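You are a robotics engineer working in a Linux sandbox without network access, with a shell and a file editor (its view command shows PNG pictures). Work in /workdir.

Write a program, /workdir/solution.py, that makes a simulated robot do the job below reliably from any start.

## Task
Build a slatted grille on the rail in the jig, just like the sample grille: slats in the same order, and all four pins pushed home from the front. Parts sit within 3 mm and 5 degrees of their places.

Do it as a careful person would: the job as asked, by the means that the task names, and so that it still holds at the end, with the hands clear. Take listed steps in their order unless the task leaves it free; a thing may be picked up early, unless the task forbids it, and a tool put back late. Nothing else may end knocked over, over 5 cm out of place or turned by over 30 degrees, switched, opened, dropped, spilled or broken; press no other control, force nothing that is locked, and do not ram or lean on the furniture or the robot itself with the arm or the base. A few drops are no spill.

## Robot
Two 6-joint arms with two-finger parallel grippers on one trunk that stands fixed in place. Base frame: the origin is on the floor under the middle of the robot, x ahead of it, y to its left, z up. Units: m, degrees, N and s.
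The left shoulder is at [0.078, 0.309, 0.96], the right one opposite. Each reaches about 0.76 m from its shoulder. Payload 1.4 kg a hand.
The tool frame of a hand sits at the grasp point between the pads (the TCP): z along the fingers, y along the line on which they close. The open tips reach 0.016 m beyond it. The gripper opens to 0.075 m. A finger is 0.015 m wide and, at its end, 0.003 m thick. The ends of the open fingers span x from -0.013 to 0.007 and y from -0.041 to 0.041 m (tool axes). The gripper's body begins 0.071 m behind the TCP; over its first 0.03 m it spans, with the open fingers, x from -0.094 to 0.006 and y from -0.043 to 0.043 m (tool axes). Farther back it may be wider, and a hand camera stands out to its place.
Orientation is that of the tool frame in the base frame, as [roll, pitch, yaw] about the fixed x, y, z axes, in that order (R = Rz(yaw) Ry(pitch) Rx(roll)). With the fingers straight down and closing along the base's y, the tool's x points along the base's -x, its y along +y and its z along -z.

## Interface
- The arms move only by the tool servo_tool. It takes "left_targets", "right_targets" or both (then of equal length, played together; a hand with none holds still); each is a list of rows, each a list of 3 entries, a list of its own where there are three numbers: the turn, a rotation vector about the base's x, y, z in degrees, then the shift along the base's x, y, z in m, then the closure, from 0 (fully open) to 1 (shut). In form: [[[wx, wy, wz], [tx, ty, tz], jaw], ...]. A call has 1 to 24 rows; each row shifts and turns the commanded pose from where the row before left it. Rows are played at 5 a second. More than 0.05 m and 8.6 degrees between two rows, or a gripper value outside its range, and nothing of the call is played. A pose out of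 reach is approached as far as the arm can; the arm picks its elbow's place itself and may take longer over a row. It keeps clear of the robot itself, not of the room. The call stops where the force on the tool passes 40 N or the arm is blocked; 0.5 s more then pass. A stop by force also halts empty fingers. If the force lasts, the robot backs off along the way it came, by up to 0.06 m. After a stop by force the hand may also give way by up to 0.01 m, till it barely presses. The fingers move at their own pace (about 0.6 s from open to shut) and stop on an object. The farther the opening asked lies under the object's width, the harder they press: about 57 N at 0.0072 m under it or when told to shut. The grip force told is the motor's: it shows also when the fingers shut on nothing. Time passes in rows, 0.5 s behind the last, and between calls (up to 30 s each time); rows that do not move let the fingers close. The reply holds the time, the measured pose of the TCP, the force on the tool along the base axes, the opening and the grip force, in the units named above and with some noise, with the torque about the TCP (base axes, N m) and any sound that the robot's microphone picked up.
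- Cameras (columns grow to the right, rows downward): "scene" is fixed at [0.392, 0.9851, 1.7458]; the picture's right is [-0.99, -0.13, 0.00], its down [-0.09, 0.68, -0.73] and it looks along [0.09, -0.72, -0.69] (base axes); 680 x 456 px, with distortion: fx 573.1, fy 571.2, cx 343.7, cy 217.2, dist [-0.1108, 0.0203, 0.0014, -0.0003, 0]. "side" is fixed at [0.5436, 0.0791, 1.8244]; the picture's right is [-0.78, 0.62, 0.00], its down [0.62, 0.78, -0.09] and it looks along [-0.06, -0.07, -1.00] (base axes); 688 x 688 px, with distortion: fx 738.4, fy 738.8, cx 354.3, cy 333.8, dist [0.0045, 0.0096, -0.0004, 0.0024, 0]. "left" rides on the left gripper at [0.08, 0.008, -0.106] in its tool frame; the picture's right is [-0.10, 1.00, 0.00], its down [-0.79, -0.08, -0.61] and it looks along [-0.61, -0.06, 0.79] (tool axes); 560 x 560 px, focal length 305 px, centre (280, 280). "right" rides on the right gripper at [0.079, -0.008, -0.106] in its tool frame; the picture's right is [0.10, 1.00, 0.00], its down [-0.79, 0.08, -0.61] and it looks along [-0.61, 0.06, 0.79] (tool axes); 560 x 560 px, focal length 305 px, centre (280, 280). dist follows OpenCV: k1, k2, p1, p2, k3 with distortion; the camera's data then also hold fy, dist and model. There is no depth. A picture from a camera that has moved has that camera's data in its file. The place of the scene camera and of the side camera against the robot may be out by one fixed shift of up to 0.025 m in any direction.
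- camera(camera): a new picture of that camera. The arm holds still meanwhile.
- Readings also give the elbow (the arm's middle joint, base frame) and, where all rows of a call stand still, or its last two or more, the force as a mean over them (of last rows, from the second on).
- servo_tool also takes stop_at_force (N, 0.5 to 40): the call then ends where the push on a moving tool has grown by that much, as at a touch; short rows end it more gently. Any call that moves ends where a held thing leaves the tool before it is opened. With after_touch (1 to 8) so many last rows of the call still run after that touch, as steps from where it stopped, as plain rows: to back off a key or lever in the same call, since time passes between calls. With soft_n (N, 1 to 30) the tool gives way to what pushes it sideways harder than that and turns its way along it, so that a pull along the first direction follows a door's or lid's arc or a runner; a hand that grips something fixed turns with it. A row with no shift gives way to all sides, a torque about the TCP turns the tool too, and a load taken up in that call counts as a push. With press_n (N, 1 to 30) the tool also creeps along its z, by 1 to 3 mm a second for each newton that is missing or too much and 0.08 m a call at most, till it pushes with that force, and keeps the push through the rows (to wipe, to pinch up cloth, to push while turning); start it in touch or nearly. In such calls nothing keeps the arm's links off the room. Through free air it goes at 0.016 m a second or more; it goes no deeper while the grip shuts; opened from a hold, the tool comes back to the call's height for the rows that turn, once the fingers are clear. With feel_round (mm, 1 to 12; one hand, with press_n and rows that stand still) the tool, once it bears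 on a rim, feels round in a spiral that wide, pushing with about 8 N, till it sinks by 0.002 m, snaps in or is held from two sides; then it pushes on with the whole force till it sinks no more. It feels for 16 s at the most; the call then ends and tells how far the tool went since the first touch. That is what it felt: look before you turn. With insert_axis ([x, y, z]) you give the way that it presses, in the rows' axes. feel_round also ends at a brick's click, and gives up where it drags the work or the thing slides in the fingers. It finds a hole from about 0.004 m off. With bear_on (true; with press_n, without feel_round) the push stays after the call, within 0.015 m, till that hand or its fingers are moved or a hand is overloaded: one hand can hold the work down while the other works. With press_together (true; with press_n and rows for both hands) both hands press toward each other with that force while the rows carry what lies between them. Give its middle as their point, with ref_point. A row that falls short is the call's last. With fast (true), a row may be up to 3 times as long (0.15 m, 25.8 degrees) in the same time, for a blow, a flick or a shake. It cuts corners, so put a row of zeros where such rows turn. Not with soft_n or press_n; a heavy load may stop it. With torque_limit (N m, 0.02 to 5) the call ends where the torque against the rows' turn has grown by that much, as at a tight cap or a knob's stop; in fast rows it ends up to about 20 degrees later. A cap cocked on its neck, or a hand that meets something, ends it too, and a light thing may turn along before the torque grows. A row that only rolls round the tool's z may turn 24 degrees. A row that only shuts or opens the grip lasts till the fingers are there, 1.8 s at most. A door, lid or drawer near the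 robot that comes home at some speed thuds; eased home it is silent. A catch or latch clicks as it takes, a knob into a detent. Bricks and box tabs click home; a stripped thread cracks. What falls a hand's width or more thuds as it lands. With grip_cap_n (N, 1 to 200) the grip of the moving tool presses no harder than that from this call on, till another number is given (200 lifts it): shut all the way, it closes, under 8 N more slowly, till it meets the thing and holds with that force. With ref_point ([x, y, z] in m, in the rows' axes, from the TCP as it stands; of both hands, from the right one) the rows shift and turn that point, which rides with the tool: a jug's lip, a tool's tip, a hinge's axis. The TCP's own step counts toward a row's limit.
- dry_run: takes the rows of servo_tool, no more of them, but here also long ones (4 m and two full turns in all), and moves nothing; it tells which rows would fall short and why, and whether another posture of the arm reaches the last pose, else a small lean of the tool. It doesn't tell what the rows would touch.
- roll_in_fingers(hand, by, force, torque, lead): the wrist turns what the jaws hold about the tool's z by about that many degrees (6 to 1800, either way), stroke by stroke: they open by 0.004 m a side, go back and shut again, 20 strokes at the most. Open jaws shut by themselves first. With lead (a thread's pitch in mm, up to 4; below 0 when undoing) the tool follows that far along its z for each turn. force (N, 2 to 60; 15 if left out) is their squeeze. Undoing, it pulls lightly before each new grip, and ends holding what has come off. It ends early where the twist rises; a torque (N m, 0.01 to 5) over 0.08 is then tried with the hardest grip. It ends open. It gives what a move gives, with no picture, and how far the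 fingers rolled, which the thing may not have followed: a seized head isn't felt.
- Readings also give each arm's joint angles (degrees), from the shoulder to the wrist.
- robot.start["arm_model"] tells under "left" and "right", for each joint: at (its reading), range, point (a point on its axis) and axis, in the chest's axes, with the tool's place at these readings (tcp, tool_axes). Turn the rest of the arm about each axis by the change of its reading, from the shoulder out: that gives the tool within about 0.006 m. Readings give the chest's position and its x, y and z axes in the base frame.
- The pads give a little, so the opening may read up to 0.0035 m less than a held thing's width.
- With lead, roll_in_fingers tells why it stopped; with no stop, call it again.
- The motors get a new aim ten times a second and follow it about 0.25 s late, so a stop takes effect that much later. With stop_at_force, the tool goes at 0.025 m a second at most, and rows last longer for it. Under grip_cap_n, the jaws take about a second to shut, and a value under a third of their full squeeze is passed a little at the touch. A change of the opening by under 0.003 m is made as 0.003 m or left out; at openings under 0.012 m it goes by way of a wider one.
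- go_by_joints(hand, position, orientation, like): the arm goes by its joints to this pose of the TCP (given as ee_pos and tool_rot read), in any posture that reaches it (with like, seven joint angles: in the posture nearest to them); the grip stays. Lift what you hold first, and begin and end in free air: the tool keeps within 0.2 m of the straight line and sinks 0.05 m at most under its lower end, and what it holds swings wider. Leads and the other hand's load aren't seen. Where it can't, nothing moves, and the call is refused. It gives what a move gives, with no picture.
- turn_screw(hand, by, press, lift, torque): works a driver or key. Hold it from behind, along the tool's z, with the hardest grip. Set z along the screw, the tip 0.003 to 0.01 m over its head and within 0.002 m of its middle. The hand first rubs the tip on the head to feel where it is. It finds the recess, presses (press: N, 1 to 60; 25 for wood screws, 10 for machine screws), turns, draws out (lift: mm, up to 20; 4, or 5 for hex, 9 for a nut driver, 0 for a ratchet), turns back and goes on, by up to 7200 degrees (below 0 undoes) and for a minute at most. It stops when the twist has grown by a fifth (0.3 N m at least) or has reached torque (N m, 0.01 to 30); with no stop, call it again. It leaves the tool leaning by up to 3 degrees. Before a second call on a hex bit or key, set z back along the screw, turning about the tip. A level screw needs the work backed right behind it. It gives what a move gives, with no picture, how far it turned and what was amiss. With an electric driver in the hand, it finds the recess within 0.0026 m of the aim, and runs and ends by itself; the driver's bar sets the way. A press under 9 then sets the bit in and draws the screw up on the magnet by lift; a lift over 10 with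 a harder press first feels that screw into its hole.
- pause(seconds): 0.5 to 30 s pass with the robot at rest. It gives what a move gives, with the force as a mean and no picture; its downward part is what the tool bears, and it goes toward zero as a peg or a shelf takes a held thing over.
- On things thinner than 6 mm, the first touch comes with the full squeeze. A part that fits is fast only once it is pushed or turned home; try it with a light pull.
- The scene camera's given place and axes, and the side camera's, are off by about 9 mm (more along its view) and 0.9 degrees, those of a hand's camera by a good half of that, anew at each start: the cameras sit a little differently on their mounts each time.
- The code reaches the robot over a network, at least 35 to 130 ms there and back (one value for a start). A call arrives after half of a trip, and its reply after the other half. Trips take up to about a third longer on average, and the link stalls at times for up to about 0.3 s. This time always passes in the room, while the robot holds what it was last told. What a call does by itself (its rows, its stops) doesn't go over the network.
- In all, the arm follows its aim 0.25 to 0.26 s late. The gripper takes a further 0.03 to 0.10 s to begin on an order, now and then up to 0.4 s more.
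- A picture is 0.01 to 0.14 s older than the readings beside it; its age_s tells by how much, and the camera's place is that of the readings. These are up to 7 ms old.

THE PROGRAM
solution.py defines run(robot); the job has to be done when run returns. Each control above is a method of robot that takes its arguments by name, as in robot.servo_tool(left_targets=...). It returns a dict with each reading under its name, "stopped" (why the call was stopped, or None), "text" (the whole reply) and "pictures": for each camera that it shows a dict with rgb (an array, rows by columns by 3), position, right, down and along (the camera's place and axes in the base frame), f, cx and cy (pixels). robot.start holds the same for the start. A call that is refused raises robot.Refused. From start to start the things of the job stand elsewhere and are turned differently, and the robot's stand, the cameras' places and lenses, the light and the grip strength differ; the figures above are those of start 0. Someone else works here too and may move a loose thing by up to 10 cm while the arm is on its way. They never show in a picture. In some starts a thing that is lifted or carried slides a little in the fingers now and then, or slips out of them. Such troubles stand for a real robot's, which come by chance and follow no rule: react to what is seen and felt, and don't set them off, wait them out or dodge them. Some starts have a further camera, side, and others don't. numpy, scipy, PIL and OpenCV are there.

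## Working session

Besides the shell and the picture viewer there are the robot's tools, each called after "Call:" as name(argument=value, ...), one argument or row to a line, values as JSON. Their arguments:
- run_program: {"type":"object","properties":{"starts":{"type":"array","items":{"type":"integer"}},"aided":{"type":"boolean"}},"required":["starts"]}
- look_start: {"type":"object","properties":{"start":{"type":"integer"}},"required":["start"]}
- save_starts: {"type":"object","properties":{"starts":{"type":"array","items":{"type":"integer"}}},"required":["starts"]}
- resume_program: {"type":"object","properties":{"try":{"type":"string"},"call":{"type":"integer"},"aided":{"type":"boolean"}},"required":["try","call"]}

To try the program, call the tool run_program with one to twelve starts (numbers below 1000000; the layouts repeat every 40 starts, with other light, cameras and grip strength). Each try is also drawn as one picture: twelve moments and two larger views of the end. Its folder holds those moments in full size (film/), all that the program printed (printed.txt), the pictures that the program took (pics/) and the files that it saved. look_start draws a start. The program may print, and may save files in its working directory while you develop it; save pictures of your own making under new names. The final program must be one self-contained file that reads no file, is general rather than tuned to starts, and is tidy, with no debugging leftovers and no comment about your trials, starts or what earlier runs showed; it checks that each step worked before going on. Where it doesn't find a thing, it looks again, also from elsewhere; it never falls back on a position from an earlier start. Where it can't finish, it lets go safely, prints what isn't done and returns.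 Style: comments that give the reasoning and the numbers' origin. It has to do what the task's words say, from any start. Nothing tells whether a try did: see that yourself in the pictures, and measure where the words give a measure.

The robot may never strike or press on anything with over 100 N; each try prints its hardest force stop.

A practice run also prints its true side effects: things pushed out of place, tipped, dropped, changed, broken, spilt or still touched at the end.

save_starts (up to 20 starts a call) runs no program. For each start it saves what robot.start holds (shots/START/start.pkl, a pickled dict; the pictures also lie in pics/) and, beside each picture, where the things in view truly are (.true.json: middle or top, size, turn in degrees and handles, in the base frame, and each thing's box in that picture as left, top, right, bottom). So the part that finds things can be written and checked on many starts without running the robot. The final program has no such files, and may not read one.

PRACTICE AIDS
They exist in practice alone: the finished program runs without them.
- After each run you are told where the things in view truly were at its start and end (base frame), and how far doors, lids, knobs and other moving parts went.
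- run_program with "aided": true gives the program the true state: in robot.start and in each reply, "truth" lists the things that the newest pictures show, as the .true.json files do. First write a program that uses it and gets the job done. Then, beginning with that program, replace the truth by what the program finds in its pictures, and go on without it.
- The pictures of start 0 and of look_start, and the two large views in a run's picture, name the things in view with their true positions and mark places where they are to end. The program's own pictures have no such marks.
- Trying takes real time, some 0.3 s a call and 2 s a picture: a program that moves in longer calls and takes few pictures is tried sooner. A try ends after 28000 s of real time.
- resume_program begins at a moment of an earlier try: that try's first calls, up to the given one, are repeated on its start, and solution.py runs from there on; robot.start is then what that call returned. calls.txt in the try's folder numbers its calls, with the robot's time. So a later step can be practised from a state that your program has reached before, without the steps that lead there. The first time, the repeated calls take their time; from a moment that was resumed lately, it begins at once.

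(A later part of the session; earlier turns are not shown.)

```bash
cd /workdir; cat src/70_cell.py
```

```text
# ----------------------------------------------------------------------------
# The robot at its bench: moving and looking
# ----------------------------------------------------------------------------

class Trouble(Exception):
    """A step didn't work as it should have."""


class Stuck(Trouble):
    """A trouble that trying again won't mend."""


class Cell:
    """The two arms and what they know of the things on the bench."""

    ROWS = 24                # a call's limit
    ROW = (0.04, 8 * DEG)    # a little under a row's limits
    SHAKE = np.array([1, 1, -1, 1, -1, 1])  # the joints' shares in a shake
    AJAR = 6 * MM            # nearly shut, the fingers hide least
    EMPTY = 2.5 * MM         # a slat, the thinnest part, reads about 5 mm
    WARY = 0.3               # the pace after a trouble, when things may not be where they seem
    ROOM = 7 * DEG           # kept from the joints' ends, for corrections

    def __init__(self, robot):
        self.robot, self.belief = robot, Belief()
        self.random = np.random.default_rng(0)
        self.arms = [Arm(name, robot.start, self.belief) for name in ("left", "right")]
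        self.fixtures = [Body(kind, self.belief) for kind in (JIG, SAMPLE, RACK, RACK, BLOCK)]
        self.jig, self.sample, *self.racks, self.block = self.fixtures
        slats = [SLATS[material] for material, count in SLAT_COUNT.items() for _ in range(count)]
        self.parts = [Body(kind, self.belief) for kind in [STILE, STILE, RAIL] + slats + [PIN] * 4]
        # The trunk's plate and mast, with 20 mm of the distance that the robot itself keeps from them.
        self.trunk = Shape().bulk((-300, 150), 520, (0, 900), ROBOT).bulk((-200, -20), 70, (900, 1800), ROBOT).done()
        # Until the bench is surveyed, all that may stand on it.
        self.unknown = Shape().bulk((420, 1200), 900, (0, 1050), ANY).bulk((0, 420), 900, (0, 950), ANY).done()
        self.front, self.pace = 0.0, 1.0

    def other(self, arm):
        return self.arms[arm is self.arms[0]]

    def bodies(self):
        return [body for body in self.fixtures + self.parts if body.known]

    def ghosts(self):
        """Till a lost stile is found, it may be standing in its mortise."""
        return [(part.shape, self.jig.place() @ part.home) for part in self.parts
                if part.kind is STILE and part.home is not None and not part.known]

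    def space(self, arm, alone=False, without=()):
        """What the arm must not touch; alone leaves out the other arm and what that holds."""
        other = self.other(arm)
        scene = [(body.shape, body.place()) for body in self.bodies()
                 if body is not arm.held and body not in without and not (alone and body is other.held)]
        scene += [(self.trunk, np.eye(4)), (self.unknown, np.eye(4)), *self.ghosts()]
        return Space(scene + ([] if alone else other.shapes(other.q, other.width)))

    # --- moving

    def lose(self, part):
        for arm in self.arms:
            if arm.held is part:
                arm.held = None
        part.put(part.place(), doubt(0, 0)).known = part.built = False
        raise Trouble(f"the {part.kind.name} is not where it was")

    def play(self, arm, postures):
        """Plays one row for each posture. Tells whether all were played without a stop."""
        commands = [arm.command]
        for q in np.clip(postures, arm.low + DEG, arm.high - DEG):
            twist = twist_between(commands[-1], arm.as_read(q)).reshape(2, 3)
            count = int((np.linalg.norm(twist, axis=1) / self.ROW).max() / 1.05) + 1
            commands += list(between(commands[-1], arm.as_read(q), np.arange(1, count + 1) / count))
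        rows = [[(rotvec(b[:3, :3] @ a[:3, :3].T) / DEG).tolist(), (b - a)[:3, 3].tolist(),
                 1 - float(arm.opening / FULL_OPENING)] for a, b in zip(commands, commands[1:])]
        for first in range(0, len(rows), self.ROWS):
            reply = self.robot.servo_tool(**{arm.name + "_targets": rows[first:first + self.ROWS]})
            arm.command = commands[min(first + self.ROWS, len(rows))]
            for each in self.arms:
                each.take(reply)
            log_move(reply, arm, len(rows[first:first + self.ROWS]))  #DBG
            if reply["stopped"] or "out of reach" in reply["text"]:
                arm.command = arm.read_pose(reply)  # later rows start from where the arm got to
                arm.droop = arm.lean = np.zeros(6)
            for each in self.arms:
                if each.held and each.width < self.EMPTY:
                    self.lose(each.held)
            if reply["stopped"]:
                return False
        return True

    def paced(self, arm, path):
        """Postures along a path, from the commanded one on, each a row's length from the last."""
        path = [arm.angles(arm.command), *path]
        fine = np.vstack([np.linspace(a, b, int(stride(a, b) / (5 * MM)) + 2) for a, b in zip(path, path[1:])])
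        tools = [arm.as_read(q) for q in fine]
        steps = np.array([twist_between(a, b) for a, b in zip(tools, tools[1:])]).reshape(-1, 2, 3)
        rows = np.r_[0, np.cumsum((np.linalg.norm(steps, axis=2) / self.ROW).max(1))] / self.pace
        # Shorter rows at both ends, so that the arm starts and stops gently.
        speeds = np.r_[0.5, np.ones(max(0, math.ceil(rows[-1] - 1.25))), 0.5, 0.25]
        marks = np.cumsum(speeds) / speeds.sum() * rows[-1]
        return list(np.transpose([np.interp(marks, rows, angles) for angles in fine.T]))

    def travel(self, arm, goal, ask=True):
        """Takes the arm to a posture, round all that is known; the other arm may be asked to make way."""
        ask = ask and not self.other(arm).held
        for attempt in range(1 + ask):
            space = self.space(arm)
            free = arm.clearance(space, goal, 3 * MM) > min(
                2 * MM, arm.clearance(self.space(arm, alone=True), goal, 3 * MM) - MM)
            path = Route(arm, space, arm.q, goal, self.front, self.random).find() if free else None
            if path:
                arm.droop = arm.lean = np.zeros(6)
                played, read = self.play(arm, self.paced(arm, path[1:])), arm.as_read(arm.q)
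                if not played or apart(read, arm.command) > 0.025:
                    arm.command, self.pace = read, self.WARY
                    raise Trouble(f"the {arm.name} arm was stopped on its way")
                # Rows are relative, so small shortfalls add up; an empty hand at rest shows by how much.
                arm.command = between(arm.command, read, [0 if arm.held else 0.3])[0]
                self.pace = min(1.0, self.pace + 0.07)
                return
            if attempt < ask:
                self.park(self.other(arm))
        checkpoint(self, ("noway", arm.name, goal.round(4).tolist()))  #DBG
        raise Trouble(f"no free way for the {arm.name} arm")

    def park(self, arm):
        if stride(arm.q, arm.parked) > 0.03:
            self.travel(arm, arm.parked, ask=False)

    def make_way(self, arm, postures, width=None):
        """Parks the other arm if it is near any of these postures."""
        other = self.other(arm)
        space = Space(other.shapes(other.q, other.width))
        if any(space.clearance(arm.shapes(q, FULL_OPENING), 0.03, bench=0) < 0.03 for q in postures):
            self.park(other)

    def slide(self, arm, tools, shake=0.0, leans=None):
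        """Plays true poses of the tool, one a row, each with a lean; without, the last lean fades.
        A joint sticks until its command is some 0.3 degrees off; shaking the commands (degrees,
        for each row) lets it creep to their mean."""
        postures, rows = arm.solve(np.array(tools)), np.arange(len(tools))
        if arm.room(postures).min() < -self.ROOM:  # by less, a joint at its end only bends the way a little
            raise Trouble(f"out of the {arm.name} arm's reach")
        swing = np.multiply(shake, DEG) * (-1) ** rows
        swing[-1] = 0
        if leans is None:
            leans = np.outer(ramp(rows + 1, min(len(rows), 6), 0), arm.lean)
        arm.lean = leans[-1]
        return self.play(arm, postures - arm.droop + leans + np.outer(swing, self.SHAKE))

    def glide(self, arm, tool, step=8 * MM, shake=0.0):
        """Takes the tool straight to a pose, by a step a row."""
        start = arm.aim()
        count = math.ceil(apart(start, tool) / step + 0.01)
        return self.slide(arm, between(start, tool, np.arange(1, count + 1) / count), shake)

    def settle(self, arm, tool, shake=0.8):
        """Glides to a pose and stays there while a shake dies away. The droop that shows then is
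        taken up in further rounds, but never so much of it that the hand could press hard."""
        before = arm.aim()
        for attempt in range(4):
            start = arm.aim()
            count = math.ceil(apart(start, tool) / (6 * MM) + 0.01)
            tools = between(start, tool, np.minimum(np.arange(1, count + 9) / count, 1))
            self.slide(arm, tools, np.r_[np.zeros(count), np.linspace(shake, 0.1, 8)])
            log("  settle", (arm.place() - tool)[:3, 3].round(4) / MM)  #DBG
            off = norm((arm.place() - tool)[:3, 3])
            if apart(arm.place(), tool) < 2 * MM or off > 12 * MM or attempt == 3:
                break
            arm.droop = np.clip(arm.droop + 0.6 * (arm.q - arm.solve(tool)), -1.3 * DEG, 1.3 * DEG)
        if off > 5 * MM:
            self.glide(arm, before)
            raise Trouble(f"the {arm.name} hand met something")

    def grip(self, arm, opening):
        arm.opening = min(opening, FULL_OPENING)
        self.play(arm, [arm.angles(arm.command)])

    # --- looking

    def shoot(self, arm):
        data = self.robot.camera(camera=arm.name)["pictures"][arm.name]
        arm.take_picture(data)
        shot, other = Shot(data, arm), self.other(arm)
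        back = inv(shot.place())
        robot = arm.shapes(arm.q, arm.width)[:3] + other.shapes(other.q, other.width)
        shot.robot = [(shape, back @ T) for shape, T in robot]
        shot.raw = data["rgb"]  #DBG
        return self.freeze(shot)

    def freeze(self, shot, without=()):
        """Fixes the shot's camera, and lets all that is known hide what is looked for in it."""
        shot.frozen = shot.place()
        shot.scenery = shot.robot
        shot.scenery = shot.scene([body for body in self.bodies() if body not in without])
        return shot

    def learn(self, shot, guesses=()):
        """Updates the belief from a new shot. Things that aren't where they should be are left
        out, and shot.agreement tells which those are."""
        shot.frozen, shot.agreement, shot.seen = None, {}, {}
        things, amiss = [Finger(shot.arm, side) for side in (1, -1)] + self.bodies(), []
        if not shot.arm.sighted:
            self.sight_fingers(shot, things[:2])
        guesses = self.get_bearings(shot, things, dict(guesses))
        while things:
            shot.scenery = shot.robot[2:]
            shot.scenery = shot.scene(amiss)
            fit = Fit(self.belief, [shot], things, {key: guesses[key] for key in guesses if key in things})
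            shot.agreement.update(fit.agreement)
            shot.seen.update(fit.seen)
            wrong = [thing for thing in things if fit.seen[thing] > 0 and fit.agreement[thing] < 0.4]
            if not wrong:
                fit.keep()
                break
            fit.undo()
            amiss += wrong
            things = [thing for thing in things if thing not in wrong]
        for body in self.bodies():
            body.agreement += (shot.seen[body] > 3) * (shot.agreement[body] - body.agreement) / 2
        log_shot(self, shot, fit)  #DBG
        return self.freeze(shot)

    def sight_fingers(self, shot, fingers):
        """A camera may sit a centimetre off its place, too far for one fit; so several start
        from places round it."""
        arm, usual = shot.arm, shot.arm.state
        shot.scenery = []

        def agreement(shift):
            arm.state = usual.copy()
            arm.state[Arm.MOUNT, :3] += np.multiply(shift, MM)
            fit = Fit(self.belief, [shot], fingers)
            fit.undo()
            return min(fit.agreement.values()) - 0.003 * norm(shift)

        arm.sighted = agreement(max(itertools.product((0, -6, 6), (0, -6, 6), (0, -9, 9)), key=agreement)) > 0.8
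        if not arm.sighted:
            arm.state = usual

    def get_bearings(self, shot, things, guesses):
        """In a posture unlike the earlier ones, the arm may be too far out for a fit, and farther
        than the belief allows. Then errors are drawn from a widened belief, and fits start from those
        that suit the fixtures' outlines best. Gives the guesses that the best fit started from."""
        def agreement(start):
            fit = Fit(self.belief, [shot], things, start)
            fit.undo()
            return fit.overall(things[2:])

        shot.scenery, cov = shot.robot[2:], self.belief.cov.copy()
        plain, starts = agreement(guesses), [guesses]
        if plain > 0.88:
            return guesses
        self.belief.loosen(shot.arm.index[Arm.WANDER], np.diag(Arm.SURPRISE ** 2))
        marks = [body for body in self.fixtures if body.known and body not in guesses]
        if marks and plain < 0.8:
            errors = self.random.multivariate_normal(np.zeros(len(cov)), 1.5 * self.belief.cov, 3000)
            tries = {}
            for body, link, (_, T) in zip(marks, shot.links(marks, len(cov)), shot.scene(marks)):
                tries[body] = poses(-errors @ link[:3].T, -errors @ link[3:].T) @ T
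            scan = Scan([shot])
            scores = sum(scan.outlined(body.kind.rough, shot.place() @ tries[body], 8 * MM) for body in marks)
            starts += [{body: tries[body][i] for body in marks} | guesses for i in np.argsort(-scores)[:4]]
        scores = [agreement(start) for start in starts]
        if max(scores) > plain + 0.04:
            log("  SURPRISE", round(plain, 2), np.round(scores, 2))  #DBG
            return starts[np.argmax(scores)]
        self.belief.cov = cov
        return guesses

    def look(self, arm):
        return self.learn(self.shoot(arm))

    def viewpoints(self, arm, points, distance, toward, leeway):
        """Postures from which the camera has the points in its picture, with their costs: for
        straying from the distance and from the direction toward the camera, and for the way there."""
        count = 30000
        turns = Rotation.random(count, self.random).as_rotvec()
        # The half of the picture that the fingers leave free, in focal lengths.
        aim = unit(np.c_[self.random.uniform((-0.55, -0.65), (0.55, 0.0), (count, 2)), np.ones(count)])
        far = self.random.uniform(0, 1, count) ** 2
        cameras = poses(points.mean(0), turns)
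        sight = np.einsum("hij,hj->hi", cameras[:, :3, :3], aim)
        cameras[:, :3, 3] -= sight * (distance * (1 + far))[:, None]
        cost = (np.arccos(np.clip(-sight @ unit(toward), -1, 1)) / (leeway * DEG)) ** 2 + 4 * far
        cameras, cost = cameras[cost < 12], cost[cost < 12]
        q = arm.solve(cameras @ inv(arm.lens()))
        seen = carried(np.linalg.inv(cameras), points)
        good = (arm.room(q) > 1.5 * self.ROOM) & np.all(np.abs(seen[..., :2]) < 0.85 * seen[..., 2:], (1, 2))
        return zip((cost + 1.5 * stride(q, arm.q))[good], itertools.repeat(arm), q[good])

    def view(self, points, distance, toward=Z, leeway=30, arms=None, of=(), busy=()):
        """Brings a free hand's camera to where it has a clear view of the points, which belong
        to the bodies named in of. It keeps clear of the other arm's busy postures, and sees past the
        first two of them. Gives the camera's arm."""
        points = np.reshape(points, (-1, 3))
        arms = arms or [arm for arm in self.arms if not arm.held]
        options = [option for arm in arms for option in self.viewpoints(arm, points, distance, toward, leeway)]
        spaces = {arm: self.space(arm) for arm in arms}
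        taken = Space([shape for q in busy for shape in self.other(arms[0]).shapes(q, FULL_OPENING)])
        scene = [(body.shape, body.place()) for body in self.bodies() if body not in of]
        best = (np.inf, None, None)
        for cost, arm, q in sorted(options, key=lambda option: option[0]):
            if cost < best[0] and arm.clearance(spaces[arm], q, Route.MARGIN) >= Route.MARGIN \
                    and taken.clearance(arm.shapes(q, self.AJAR), 0.04, bench=0) >= 0.04:
                other, back = self.other(arm), inv(arm.place(q) @ arm.lens())
                shapes = scene + arm.shapes(q, self.AJAR)[:3] + [
                    shape for posture in (other.q, *busy[1:2]) for shape in other.shapes(posture, other.width)]
                seen = at(back, points)
                depth = cast(Pinhole(), [(shape, back @ T) for shape, T in shapes], Pinhole().project(seen))[0]
                hidden = np.mean(depth < seen[:, 2] - 5 * MM)
                best = min(best, (cost + 12 * hidden, arm, q), key=lambda option: option[0])
        _, arm, q = best
        if arm is None:
            raise Trouble("no place to look from")
        log("view", arm.name, "cost", round(best[0], 1))  #DBG
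        arm.opening = self.AJAR
        self.travel(arm, q)
        return arm
```

Call:
run_program(
  starts=[283,288,291,294,299,300,302,303,306,307,308,318],
)

```text
start 283: the program ran to its end; ended at 1957 s after 980 calls; force stops 0; side effects: none; picture: runs/043_start283/film.png
truly, at the start (base frame, m): grille stile middle [0.347, 0.115, 0.749], turned -10.0 degrees; grille stile middle [0.426, 0.104, 0.749], turned -8.0 degrees; white slat middle [0.355, -0.2, 0.754], turned -90.0 degrees; beech slat middle [0.355, 0.34, 0.758], turned -90.0 degrees; walnut slat middle [0.507, -0.2, 0.754], turned -90.0 degrees; beech slat middle [0.393, 0.34, 0.758], turned -90.0 degrees; white slat middle [0.393, -0.2, 0.754], turned -90.0 degrees; beech slat middle [0.431, 0.34, 0.758], turned -90.0 degrees; white slat middle [0.431, -0.2, 0.754], turned -90.0 degrees; beech slat middle [0.469, 0.34, 0.758], turned -90.0 degrees; walnut slat middle [0.545, -0.2, 0.754], turned -90.0 degrees; beech slat middle [0.507, 0.34, 0.758], turned -90.0 degrees; white slat middle [0.469, -0.2, 0.754], turned -90.0 degrees; top grille rail middle [0.721, -0.151, 0.756], turned -121.0 degrees; walnut pin middle [0.62, 0.408, 0.757], turned -90.0 degrees; walnut pin middle [0.62, 0.363, 0.757], turned -90.0 degrees
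truly, at the end (base frame, m): grille stile middle [0.544, 0.157, 0.909], turned -90.0 degrees; grille stile middle [0.546, -0.017, 0.91], turned 90.0 degrees; white slat middle [0.545, 0.071, 0.826], turned -90.0 degrees; beech slat middle [0.545, 0.071, 0.843], turned -90.0 degrees; walnut slat middle [0.545, 0.07, 0.859], turned 91.0 degrees; beech slat middle [0.545, 0.07, 0.876], turned -90.0 degrees; white slat middle [0.545, 0.07, 0.892], turned -89.0 degrees; beech slat middle [0.545, 0.07, 0.908], turned -89.0 degrees; white slat middle [0.545, 0.07, 0.925], turned -89.0 degrees; beech slat middle [0.545, 0.07, 0.941], turned -89.0 degrees; walnut slat middle [0.545, 0.07, 0.958], turned -89.0 degrees; beech slat middle [0.545, 0.07, 0.974], turned -89.0 degrees; white slat middle [0.545, 0.07, 0.991], turned 91.0 degrees; top grille rail middle [0.545, 0.07, 1.015], turned -89.0 degrees; walnut pin middle [0.54, -0.018, 0.809], turned 92.0 degrees; walnut pin middle [0.54, 0.159, 0.809], turned 88.0 degrees
The grille is built.

start 288: the program ran to its end; ended at 1831 s after 931 calls; force stops 0; side effects: none; picture: runs/043_start288/film.png
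truly, at the start (base frame, m): grille stile middle [0.349, -0.14, 0.749], turned 11.0 degrees; grille stile middle [0.433, -0.121, 0.749], turned 8.0 degrees; white slat middle [0.355, -0.35, 0.754], turned -90.0 degrees; beech slat middle [0.355, 0.19, 0.758], turned -90.0 degrees; walnut slat middle [0.507, -0.35, 0.754], turned -90.0 degrees; beech slat middle [0.393, 0.19, 0.758], turned -90.0 degrees; white slat middle [0.393, -0.35, 0.754], turned -90.0 degrees; beech slat middle [0.431, 0.19, 0.758], turned -90.0 degrees; white slat middle [0.431, -0.35, 0.754], turned -90.0 degrees; beech slat middle [0.469, 0.19, 0.758], turned -90.0 degrees; walnut slat middle [0.545, -0.35, 0.754], turned -90.0 degrees; beech slat middle [0.507, 0.19, 0.758], turned -90.0 degrees; white slat middle [0.469, -0.35, 0.754], turned -90.0 degrees; top grille rail middle [0.642, -0.347, 0.756], turned -80.0 degrees; walnut pin middle [0.62, 0.258, 0.757], turned -90.0 degrees; walnut pin middle [0.62, 0.213, 0.757], turned -90.0 degrees
truly, at the end (base frame, m): grille stile middle [0.545, 0.008, 0.909], turned -90.0 degrees; grille stile middle [0.546, -0.166, 0.909], turned 90.0 degrees; white slat middle [0.545, -0.08, 0.826], turned -90.0 degrees; beech slat middle [0.545, -0.079, 0.843], turned -90.0 degrees; walnut slat middle [0.545, -0.079, 0.859], turned -90.0 degrees; beech slat middle [0.545, -0.079, 0.876], turned -90.0 degrees; white slat middle [0.545, -0.079, 0.892], turned 90.0 degrees; beech slat middle [0.545, -0.079, 0.908], turned -90.0 degrees; white slat middle [0.545, -0.079, 0.925], turned -90.0 degrees; beech slat middle [0.545, -0.079, 0.941], turned -90.0 degrees; walnut slat middle [0.545, -0.079, 0.958], turned -90.0 degrees; beech slat middle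 [0.545, -0.079, 0.974], turned 90.0 degrees; white slat middle [0.546, -0.079, 0.991], turned 90.0 degrees; top grille rail middle [0.545, -0.079, 1.015], turned -90.0 degrees; walnut pin middle [0.541, -0.169, 0.809], turned 90.0 degrees; walnut pin middle [0.54, 0.01, 0.809], turned 87.0 degrees
The grille is built.

start 291: the program ran to its end; ended at 2021 s after 982 calls; force stops 0; side effects: none; picture: runs/043_start291/film.png
truly, at the start (base frame, m): grille stile middle [0.311, -0.125, 0.749], turned -1.0 degrees; grille stile middle [0.381, -0.056, 0.749], turned 11.0 degrees; white slat middle [0.305, -0.35, 0.754], turned -90.0 degrees; beech slat middle [0.305, 0.19, 0.758], turned -90.0 degrees; walnut slat middle [0.457, -0.35, 0.754], turned -90.0 degrees; beech slat middle [0.343, 0.19, 0.758], turned -90.0 degrees; white slat middle [0.343, -0.35, 0.754], turned -90.0 degrees; beech slat middle [0.381, 0.19, 0.758], turned -90.0 degrees; white slat middle [0.381, -0.35, 0.754], turned -90.0 degrees; beech slat middle [0.419, 0.19, 0.758], turned -90.0 degrees; walnut slat middle [0.495, -0.35, 0.754], turned -90.0 degrees; beech slat middle [0.457, 0.19, 0.758], turned -90.0 degrees; white slat middle [0.419, -0.35, 0.754], turned -90.0 degrees; top grille rail middle [0.588, -0.306, 0.756], turned -117.0 degrees; walnut pin middle [0.57, 0.257, 0.757], turned -90.0 degrees; walnut pin middle [0.57, 0.212, 0.757], turned -90.0 degrees
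truly, at the end (base frame, m): grille stile middle [0.495, 0.007, 0.909], turned -90.0 degrees; grille stile middle [0.495, -0.167, 0.909], turned 90.0 degrees; white slat middle [0.495, -0.08, 0.826], turned -90.0 degrees; beech slat middle [0.495, -0.08, 0.843], turned -90.0 degrees; walnut slat middle [0.495, -0.08, 0.859], turned 90.0 degrees; beech slat middle [0.495, -0.081, 0.876], turned -90.0 degrees; white slat middle [0.495, -0.08, 0.892], turned 90.0 degrees; beech slat middle [0.495, -0.081, 0.908], turned -90.0 degrees; white slat middle [0.495, -0.08, 0.925], turned 90.0 degrees; beech slat middle [0.495, -0.08, 0.941], turned -90.0 degrees; walnut slat middle [0.495, -0.081, 0.958], turned -90.0 degrees; beech slat middle [0.496, -0.081, 0.974], turned 90.0 degrees; white slat middle [0.496, -0.081, 0.991], turned 90.0 degrees; top grille rail middle [0.495, -0.08, 1.015], turned -90.0 degrees; walnut pin middle [0.491, -0.17, 0.809], turned 90.0 degrees; walnut pin middle [0.49, 0.008, 0.809], turned 92.0 degrees
The grille is built.

start 294: the program ran to its end; ended at 2063 s after 1027 calls; force stops 0; side effects: none; picture: runs/043_start294/film.png
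truly, at the start (base frame, m): grille stile middle [0.414, 0.031, 0.749], turned -7.0 degrees; grille stile middle [0.495, 0.018, 0.749], turned -5.0 degrees; white slat middle [0.405, -0.3, 0.754], turned -90.0 degrees; beech slat middle [0.405, 0.24, 0.758], turned -90.0 degrees; walnut slat middle [0.557, -0.3, 0.754], turned -90.0 degrees; beech slat middle [0.443, 0.24, 0.758], turned -90.0 degrees; white slat middle [0.443, -0.3, 0.754], turned -90.0 degrees; beech slat middle [0.481, 0.24, 0.758], turned -90.0 degrees; white slat middle [0.481, -0.3, 0.754], turned -90.0 degrees; beech slat middle [0.519, 0.24, 0.758], turned -90.0 degrees; walnut slat middle [0.595, -0.3, 0.754], turned -90.0 degrees; beech slat middle [0.557, 0.24, 0.758], turned -90.0 degrees; white slat middle [0.519, -0.3, 0.754], turned -90.0 degrees; top grille rail middle [0.738, -0.251, 0.756], turned -74.0 degrees; walnut pin middle [0.67, 0.308, 0.757], turned -90.0 degrees; walnut pin middle [0.67, 0.263, 0.757], turned -90.0 degrees
truly, at the end (base frame, m): grille stile middle [0.595, 0.058, 0.909], turned -90.0 degrees; grille stile middle [0.595, -0.116, 0.909], turned 91.0 degrees; white slat middle [0.596, -0.029, 0.826], turned -90.0 degrees; beech slat middle [0.595, -0.03, 0.843], turned -90.0 degrees; walnut slat middle [0.595, -0.03, 0.859], turned 90.0 degrees; beech slat middle [0.595, -0.029, 0.876], turned -90.0 degrees; white slat middle [0.595, -0.03, 0.892], turned -90.0 degrees; beech slat middle [0.595, -0.029, 0.908], turned 90.0 degrees; white slat middle [0.595, -0.03, 0.925], turned 90.0 degrees; beech slat middle [0.595, -0.03, 0.941], turned -90.0 degrees; walnut slat middle [0.595, -0.03, 0.958], turned -90.0 degrees; beech slat middle [0.595,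 -0.03, 0.974], turned -90.0 degrees; white slat middle [0.595, -0.03, 0.991], turned -90.0 degrees; top grille rail middle [0.595, -0.029, 1.015], turned 90.0 degrees; walnut pin middle [0.591, -0.119, 0.809], turned 90.0 degrees; walnut pin middle [0.59, 0.06, 0.809], turned 85.0 degrees
The grille is built.

start 299: the program ran to its end; ended at 2199 s after 1084 calls; force stops 0; side effects: none; picture: runs/043_start299/film.png
truly, at the start (base frame, m): grille stile middle [0.355, 0.019, 0.749], turned -8.0 degrees; grille stile middle [0.434, 0.049, 0.749], turned -3.0 degrees; white slat middle [0.355, -0.25, 0.754], turned -90.0 degrees; beech slat middle [0.355, 0.29, 0.758], turned -90.0 degrees; walnut slat middle [0.507, -0.25, 0.754], turned -90.0 degrees; beech slat middle [0.393, 0.29, 0.758], turned -90.0 degrees; white slat middle [0.393, -0.25, 0.754], turned -90.0 degrees; beech slat middle [0.431, 0.29, 0.758], turned -90.0 degrees; white slat middle [0.431, -0.25, 0.754], turned -90.0 degrees; beech slat middle [0.469, 0.29, 0.758], turned -90.0 degrees; walnut slat middle [0.545, -0.25, 0.754], turned -90.0 degrees; beech slat middle [0.507, 0.29, 0.758], turned -90.0 degrees; white slat middle [0.469, -0.25, 0.754], turned -90.0 degrees; top grille rail middle [0.704, -0.209, 0.756], turned -135.0 degrees; walnut pin middle [0.62, 0.358, 0.757], turned -90.0 degrees; walnut pin middle [0.62, 0.313, 0.757], turned -90.0 degrees
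truly, at the end (base frame, m): grille stile middle [0.545, 0.107, 0.909], turned -90.0 degrees; grille stile middle [0.546, -0.067, 0.909], turned 90.0 degrees; white slat middle [0.545, 0.02, 0.826], turned -90.0 degrees; beech slat middle [0.545, 0.021, 0.843], turned -90.0 degrees; walnut slat middle [0.545, 0.021, 0.859], turned 90.0 degrees; beech slat middle [0.545, 0.02, 0.876], turned -90.0 degrees; white slat middle [0.545, 0.021, 0.892], turned -90.0 degrees; beech slat middle [0.545, 0.021, 0.908], turned 90.0 degrees; white slat middle [0.545, 0.021, 0.925], turned -90.0 degrees; beech slat middle [0.545, 0.021, 0.941], turned -90.0 degrees; walnut slat middle [0.545, 0.021, 0.958], turned -90.0 degrees; beech slat middle [0.545, 0.021, 0.974], turned -90.0 degrees; white slat middle [0.546, 0.021, 0.991], turned -90.0 degrees; top grille rail middle [0.545, 0.02, 1.015], turned -90.0 degrees; walnut pin middle [0.54, -0.069, 0.809], turned 101.0 degrees; walnut pin middle [0.539, 0.109, 0.809], turned 85.0 degrees
The grille is built.

start 300: the program ran to its end; ended at 1898 s after 983 calls; force stops 0; side effects: none; picture: runs/043_start300/film.png
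truly, at the start (base frame, m): grille stile middle [0.353, 0.117, 0.749], turned -10.0 degrees; grille stile middle [0.441, 0.049, 0.749], turned -9.0 degrees; white slat middle [0.355, -0.2, 0.754], turned -90.0 degrees; beech slat middle [0.355, 0.34, 0.758], turned -90.0 degrees; walnut slat middle [0.507, -0.2, 0.754], turned -90.0 degrees; beech slat middle [0.393, 0.34, 0.758], turned -90.0 degrees; white slat middle [0.393, -0.2, 0.754], turned -90.0 degrees; beech slat middle [0.431, 0.34, 0.758], turned -90.0 degrees; white slat middle [0.431, -0.2, 0.754], turned -90.0 degrees; beech slat middle [0.469, 0.34, 0.758], turned -90.0 degrees; walnut slat middle [0.545, -0.2, 0.754], turned -90.0 degrees; beech slat middle [0.507, 0.34, 0.758], turned -90.0 degrees; white slat middle [0.469, -0.2, 0.754], turned -90.0 degrees; top grille rail middle [0.657, -0.142, 0.756], turned -72.0 degrees; walnut pin middle [0.62, 0.408, 0.757], turned -90.0 degrees; walnut pin middle [0.62, 0.363, 0.757], turned -90.0 degrees
truly, at the end (base frame, m): grille stile middle [0.545, 0.158, 0.909], turned -90.0 degrees; grille stile middle [0.546, -0.016, 0.909], turned 90.0 degrees; white slat middle [0.545, 0.071, 0.826], turned -90.0 degrees; beech slat middle [0.545, 0.071, 0.843], turned -90.0 degrees; walnut slat middle [0.545, 0.071, 0.859], turned -90.0 degrees; beech slat middle [0.545, 0.071, 0.876], turned 90.0 degrees; white slat middle [0.545, 0.071, 0.892], turned -90.0 degrees; beech slat middle [0.545, 0.071, 0.908], turned -90.0 degrees; white slat middle [0.545, 0.071, 0.925], turned 90.0 degrees; beech slat middle [0.545, 0.071, 0.941], turned -90.0 degrees; walnut slat middle [0.545, 0.071, 0.958], turned 90.0 degrees; beech slat middle [0.545, 0.071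, 0.974], turned -90.0 degrees; white slat middle [0.546, 0.072, 0.991], turned 90.0 degrees; top grille rail middle [0.545, 0.071, 1.015], turned -90.0 degrees; walnut pin middle [0.54, 0.16, 1.01], turned 87.0 degrees; walnut pin middle [0.541, -0.018, 1.01], turned 80.0 degrees
The grille is built.

start 302: the program ran to its end; ended at 2059 s after 985 calls; force stops 0; side effects: none; picture: runs/043_start302/film.png
truly, at the start (base frame, m): grille stile middle [0.312, 0.069, 0.749], turned -7.0 degrees; grille stile middle [0.399, 0.162, 0.749], turned -9.0 degrees; white slat middle [0.305, -0.15, 0.754], turned -90.0 degrees; beech slat middle [0.305, 0.39, 0.758], turned -90.0 degrees; walnut slat middle [0.457, -0.15, 0.754], turned -90.0 degrees; beech slat middle [0.343, 0.39, 0.758], turned -90.0 degrees; white slat middle [0.343, -0.15, 0.754], turned -90.0 degrees; beech slat middle [0.381, 0.39, 0.758], turned -90.0 degrees; white slat middle [0.381, -0.15, 0.754], turned -90.0 degrees; beech slat middle [0.419, 0.39, 0.758], turned -90.0 degrees; walnut slat middle [0.495, -0.15, 0.754], turned -90.0 degrees; beech slat middle [0.457, 0.39, 0.758], turned -90.0 degrees; white slat middle [0.419, -0.15, 0.754], turned -90.0 degrees; top grille rail middle [0.647, 0.006, 0.756], turned -51.0 degrees; walnut pin middle [0.57, 0.458, 0.757], turned -90.0 degrees; walnut pin middle [0.57, 0.413, 0.757], turned -90.0 degrees
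truly, at the end (base frame, m): grille stile middle [0.495, 0.207, 0.909], turned -90.0 degrees; grille stile middle [0.495, 0.033, 0.909], turned 90.0 degrees; white slat middle [0.495, 0.12, 0.826], turned -90.0 degrees; beech slat middle [0.495, 0.12, 0.843], turned -90.0 degrees; walnut slat middle [0.495, 0.119, 0.859], turned -90.0 degrees; beech slat middle [0.495, 0.12, 0.876], turned -90.0 degrees; white slat middle [0.495, 0.12, 0.892], turned -90.0 degrees; beech slat middle [0.495, 0.119, 0.908], turned -90.0 degrees; white slat middle [0.495, 0.12, 0.925], turned -90.0 degrees; beech slat middle [0.495, 0.119, 0.941], turned -90.0 degrees; walnut slat middle [0.495, 0.12, 0.958], turned -90.0 degrees; beech slat middle [0.495, 0.119, 0.974], turned -90.0 degrees; white slat middle [0.495, 0.12, 0.991], turned -90.0 degrees; top grille rail middle [0.495, 0.12, 1.015], turned -90.0 degrees; walnut pin middle [0.491, 0.03, 0.809], turned 93.0 degrees; walnut pin middle [0.49, 0.209, 0.809], turned 90.0 degrees
The grille is built.

start 303: the program ran to its end; ended at 1781 s after 867 calls; force stops 0; side effects: none; picture: runs/043_start303/film.png
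truly, at the start (base frame, m): grille stile middle [0.253, 0.03, 0.749], turned 5.0 degrees; grille stile middle [0.357, 0.001, 0.749], turned -7.0 degrees; white slat middle [0.255, -0.25, 0.754], turned -90.0 degrees; beech slat middle [0.255, 0.29, 0.758], turned -90.0 degrees; walnut slat middle [0.407, -0.25, 0.754], turned -90.0 degrees; beech slat middle [0.293, 0.29, 0.758], turned -90.0 degrees; white slat middle [0.293, -0.25, 0.754], turned -90.0 degrees; beech slat middle [0.331, 0.29, 0.758], turned -90.0 degrees; white slat middle [0.331, -0.25, 0.754], turned -90.0 degrees; beech slat middle [0.369, 0.29, 0.758], turned -90.0 degrees; walnut slat middle [0.445, -0.25, 0.754], turned -90.0 degrees; beech slat middle [0.407, 0.29, 0.758], turned -90.0 degrees; white slat middle [0.369, -0.25, 0.754], turned -90.0 degrees; top grille rail middle [0.542, -0.244, 0.756], turned 95.0 degrees; walnut pin middle [0.52, 0.358, 0.757], turned -90.0 degrees; walnut pin middle [0.52, 0.313, 0.757], turned -90.0 degrees
truly, at the end (base frame, m): grille stile middle [0.445, 0.107, 0.909], turned -90.0 degrees; grille stile middle [0.446, -0.067, 0.909], turned 90.0 degrees; white slat middle [0.446, 0.02, 0.826], turned -90.0 degrees; beech slat middle [0.446, 0.02, 0.843], turned -90.0 degrees; walnut slat middle [0.446, 0.021, 0.859], turned 90.0 degrees; beech slat middle [0.446, 0.019, 0.876], turned -90.0 degrees; white slat middle [0.446, 0.02, 0.892], turned -90.0 degrees; beech slat middle [0.446, 0.02, 0.908], turned -90.0 degrees; white slat middle [0.446, 0.02, 0.925], turned -90.0 degrees; beech slat middle [0.446, 0.02, 0.941], turned 90.0 degrees; walnut slat middle [0.446, 0.02, 0.958], turned -90.0 degrees; beech slat middle [0.446, 0.02,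 0.974], turned -90.0 degrees; white slat middle [0.445, 0.02, 0.991], turned -90.0 degrees; top grille rail middle [0.446, 0.02, 1.015], turned -90.0 degrees; walnut pin middle [0.441, 0.109, 0.809], turned -91.0 degrees; walnut pin middle [0.441, -0.07, 0.809], turned 89.0 degrees
The grille is built.

start 306: the program ran to its end; ended at 1926 s after 969 calls; force stops 0; side effects: none; picture: runs/043_start306/film.png
truly, at the start (base frame, m): grille stile middle [0.411, 0.071, 0.749], turned 1.0 degrees; grille stile middle [0.484, 0.06, 0.749], turned -7.0 degrees; white slat middle [0.405, -0.25, 0.754], turned -90.0 degrees; beech slat middle [0.405, 0.29, 0.758], turned -90.0 degrees; walnut slat middle [0.557, -0.25, 0.754], turned -90.0 degrees; beech slat middle [0.443, 0.29, 0.758], turned -90.0 degrees; white slat middle [0.443, -0.25, 0.754], turned -90.0 degrees; beech slat middle [0.481, 0.29, 0.758], turned -90.0 degrees; white slat middle [0.481, -0.25, 0.754], turned -90.0 degrees; beech slat middle [0.519, 0.29, 0.758], turned -90.0 degrees; walnut slat middle [0.595, -0.25, 0.754], turned -90.0 degrees; beech slat middle [0.557, 0.29, 0.758], turned -90.0 degrees; white slat middle [0.519, -0.25, 0.754], turned -90.0 degrees; top grille rail middle [0.682, -0.137, 0.756], turned -104.0 degrees; walnut pin middle [0.67, 0.358, 0.757], turned -90.0 degrees; walnut pin middle [0.67, 0.313, 0.757], turned -90.0 degrees
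truly, at the end (base frame, m): grille stile middle [0.596, 0.108, 0.909], turned -90.0 degrees; grille stile middle [0.595, -0.066, 0.909], turned 90.0 degrees; white slat middle [0.595, 0.02, 0.826], turned -90.0 degrees; beech slat middle [0.595, 0.021, 0.843], turned -90.0 degrees; walnut slat middle [0.595, 0.021, 0.859], turned -90.0 degrees; beech slat middle [0.595, 0.021, 0.876], turned 90.0 degrees; white slat middle [0.595, 0.021, 0.892], turned -90.0 degrees; beech slat middle [0.595, 0.021, 0.908], turned 90.0 degrees; white slat middle [0.595, 0.021, 0.925], turned 90.0 degrees; beech slat middle [0.595, 0.021, 0.941], turned -90.0 degrees; walnut slat middle [0.595, 0.021, 0.958], turned -90.0 degrees; beech slat middle [0.595, 0.02, 0.974], turned -90.0 degrees; white slat middle [0.595, 0.021, 0.991], turned -90.0 degrees; top grille rail middle [0.595, 0.021, 1.015], turned 90.0 degrees; walnut pin middle [0.59, -0.069, 1.01], turned -80.0 degrees; walnut pin middle [0.591, 0.11, 1.01], turned -80.0 degrees
The grille is built.

start 307: the program ran to its end; ended at 1833 s after 908 calls; force stops 0; side effects: none; picture: runs/043_start307/film.png
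truly, at the start (base frame, m): grille stile middle [0.31, 0.076, 0.749], turned -5.0 degrees; grille stile middle [0.407, 0.109, 0.749], turned -14.0 degrees; white slat middle [0.305, -0.2, 0.754], turned -90.0 degrees; beech slat middle [0.305, 0.34, 0.758], turned -90.0 degrees; walnut slat middle [0.457, -0.2, 0.754], turned -90.0 degrees; beech slat middle [0.343, 0.34, 0.758], turned -90.0 degrees; white slat middle [0.343, -0.2, 0.754], turned -90.0 degrees; beech slat middle [0.381, 0.34, 0.758], turned -90.0 degrees; white slat middle [0.381, -0.2, 0.754], turned -90.0 degrees; beech slat middle [0.419, 0.34, 0.758], turned -90.0 degrees; walnut slat middle [0.495, -0.2, 0.754], turned -90.0 degrees; beech slat middle [0.457, 0.34, 0.758], turned -90.0 degrees; white slat middle [0.419, -0.2, 0.754], turned -90.0 degrees; top grille rail middle [0.608, -0.166, 0.756], turned -113.0 degrees; walnut pin middle [0.57, 0.408, 0.757], turned -90.0 degrees; walnut pin middle [0.57, 0.363, 0.757], turned -90.0 degrees
truly, at the end (base frame, m): grille stile middle [0.495, 0.157, 0.909], turned -90.0 degrees; grille stile middle [0.495, -0.017, 0.909], turned 90.0 degrees; white slat middle [0.495, 0.07, 0.826], turned -90.0 degrees; beech slat middle [0.495, 0.07, 0.843], turned -90.0 degrees; walnut slat middle [0.495, 0.07, 0.859], turned 90.0 degrees; beech slat middle [0.495, 0.069, 0.876], turned -90.0 degrees; white slat middle [0.495, 0.07, 0.892], turned -90.0 degrees; beech slat middle [0.495, 0.07, 0.908], turned -90.0 degrees; white slat middle [0.495, 0.07, 0.925], turned -90.0 degrees; beech slat middle [0.495, 0.07, 0.941], turned -90.0 degrees; walnut slat middle [0.495, 0.07, 0.958], turned -90.0 degrees; beech slat middle [0.495, 0.07, 0.974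], turned -90.0 degrees; white slat middle [0.495, 0.07, 0.991], turned -90.0 degrees; top grille rail middle [0.495, 0.07, 1.015], turned -90.0 degrees; walnut pin middle [0.49, 0.16, 1.01], turned 79.0 degrees; walnut pin middle [0.49, -0.019, 1.01], turned 93.0 degrees
The grille is built.

start 308: the program ran to its end; ended at 2160 s after 1042 calls; force stops 0; side effects: none; picture: runs/043_start308/film.png
truly, at the start (base frame, m): grille stile middle [0.409, 0.054, 0.749], turned 7.0 degrees; grille stile middle [0.519, 0.081, 0.749], turned -2.0 degrees; white slat middle [0.405, -0.2, 0.754], turned -90.0 degrees; beech slat middle [0.376, 0.347, 0.743], turned -90.0 degrees; walnut slat middle [0.557, -0.2, 0.754], turned -90.0 degrees; beech slat middle [0.443, 0.34, 0.758], turned -90.0 degrees; white slat middle [0.443, -0.2, 0.754], turned -90.0 degrees; beech slat middle [0.481, 0.34, 0.758], turned -90.0 degrees; white slat middle [0.481, -0.2, 0.754], turned -90.0 degrees; beech slat middle [0.519, 0.34, 0.758], turned -90.0 degrees; walnut slat middle [0.595, -0.2, 0.754], turned -90.0 degrees; beech slat middle [0.557, 0.34, 0.758], turned -90.0 degrees; white slat middle [0.519, -0.2, 0.754], turned -90.0 degrees; top grille rail middle [0.725, -0.175, 0.756], turned -103.0 degrees; walnut pin middle [0.67, 0.408, 0.757], turned -90.0 degrees; walnut pin middle [0.67, 0.363, 0.757], turned -90.0 degrees
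truly, at the end (base frame, m): grille stile middle [0.596, 0.158, 0.909], turned -90.0 degrees; grille stile middle [0.595, -0.016, 0.909], turned 90.0 degrees; white slat middle [0.595, 0.071, 0.826], turned -90.0 degrees; beech slat middle [0.595, 0.071, 0.843], turned 90.0 degrees; walnut slat middle [0.595, 0.071, 0.859], turned 90.0 degrees; beech slat middle [0.595, 0.07, 0.876], turned 90.0 degrees; white slat middle [0.596, 0.071, 0.892], turned -90.0 degrees; beech slat middle [0.596, 0.071, 0.908], turned -90.0 degrees; white slat middle [0.596, 0.071, 0.925], turned -90.0 degrees; beech slat middle [0.596, 0.071, 0.941], turned -90.0 degrees; walnut slat middle [0.596, 0.071, 0.958], turned -90.0 degrees; beech slat middle [0.596, 0.071, 0.974], turned -90.0 degrees; white slat middle [0.596, 0.071, 0.991], turned -90.0 degrees; top grille rail middle [0.595, 0.071, 1.015], turned -90.0 degrees; walnut pin middle [0.591, 0.16, 1.01], turned 87.0 degrees; walnut pin middle [0.589, -0.019, 1.01], turned -79.0 degrees
The grille is built.

start 318: the program ran to its end; ended at 2477 s after 1040 calls; force stops 0; side effects: none; picture: runs/043_start318/film.png
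truly, at the start (base frame, m): grille stile middle [0.39, -0.032, 0.749], turned -2.0 degrees; grille stile middle [0.491, 0.004, 0.749], turned 10.0 degrees; white slat middle [0.405, -0.25, 0.754], turned -90.0 degrees; beech slat middle [0.405, 0.29, 0.758], turned -90.0 degrees; walnut slat middle [0.557, -0.25, 0.754], turned -90.0 degrees; beech slat middle [0.443, 0.29, 0.758], turned -90.0 degrees; white slat middle [0.443, -0.25, 0.754], turned -90.0 degrees; beech slat middle [0.481, 0.29, 0.758], turned -90.0 degrees; white slat middle [0.481, -0.25, 0.754], turned -90.0 degrees; beech slat middle [0.519, 0.29, 0.758], turned -90.0 degrees; walnut slat middle [0.595, -0.25, 0.754], turned -90.0 degrees; beech slat middle [0.557, 0.29, 0.758], turned -90.0 degrees; white slat middle [0.519, -0.25, 0.754], turned -90.0 degrees; top grille rail middle [0.745, -0.138, 0.756], turned 132.0 degrees; walnut pin middle [0.67, 0.358, 0.757], turned -90.0 degrees; walnut pin middle [0.67, 0.313, 0.757], turned -90.0 degrees
truly, at the end (base frame, m): grille stile middle [0.595, 0.107, 0.909], turned -90.0 degrees; grille stile middle [0.595, -0.067, 0.909], turned 90.0 degrees; white slat middle [0.595, 0.021, 0.826], turned -90.0 degrees; beech slat middle [0.595, 0.021, 0.843], turned -90.0 degrees; walnut slat middle [0.595, 0.02, 0.859], turned 90.0 degrees; beech slat middle [0.595, 0.021, 0.876], turned 90.0 degrees; white slat middle [0.595, 0.021, 0.892], turned -90.0 degrees; beech slat middle [0.595, 0.021, 0.908], turned 90.0 degrees; white slat middle [0.595, 0.021, 0.925], turned 90.0 degrees; beech slat middle [0.595, 0.021, 0.941], turned -90.0 degrees; walnut slat middle [0.595, 0.021, 0.958], turned -90.0 degrees; beech slat middle [0.594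, 0.019, 0.974], turned -90.0 degrees; white slat middle [0.594, 0.021, 0.991], turned -90.0 degrees; top grille rail middle [0.745, -0.134, 0.756], turned 132.0 degrees; walnut pin middle [0.67, 0.358, 0.757], turned -90.0 degrees; walnut pin middle [0.67, 0.313, 0.757], turned -90.0 degrees
Not finished: the top rail stays out of reach. Not built in: top rail, pin, pin, pin, pin.
```

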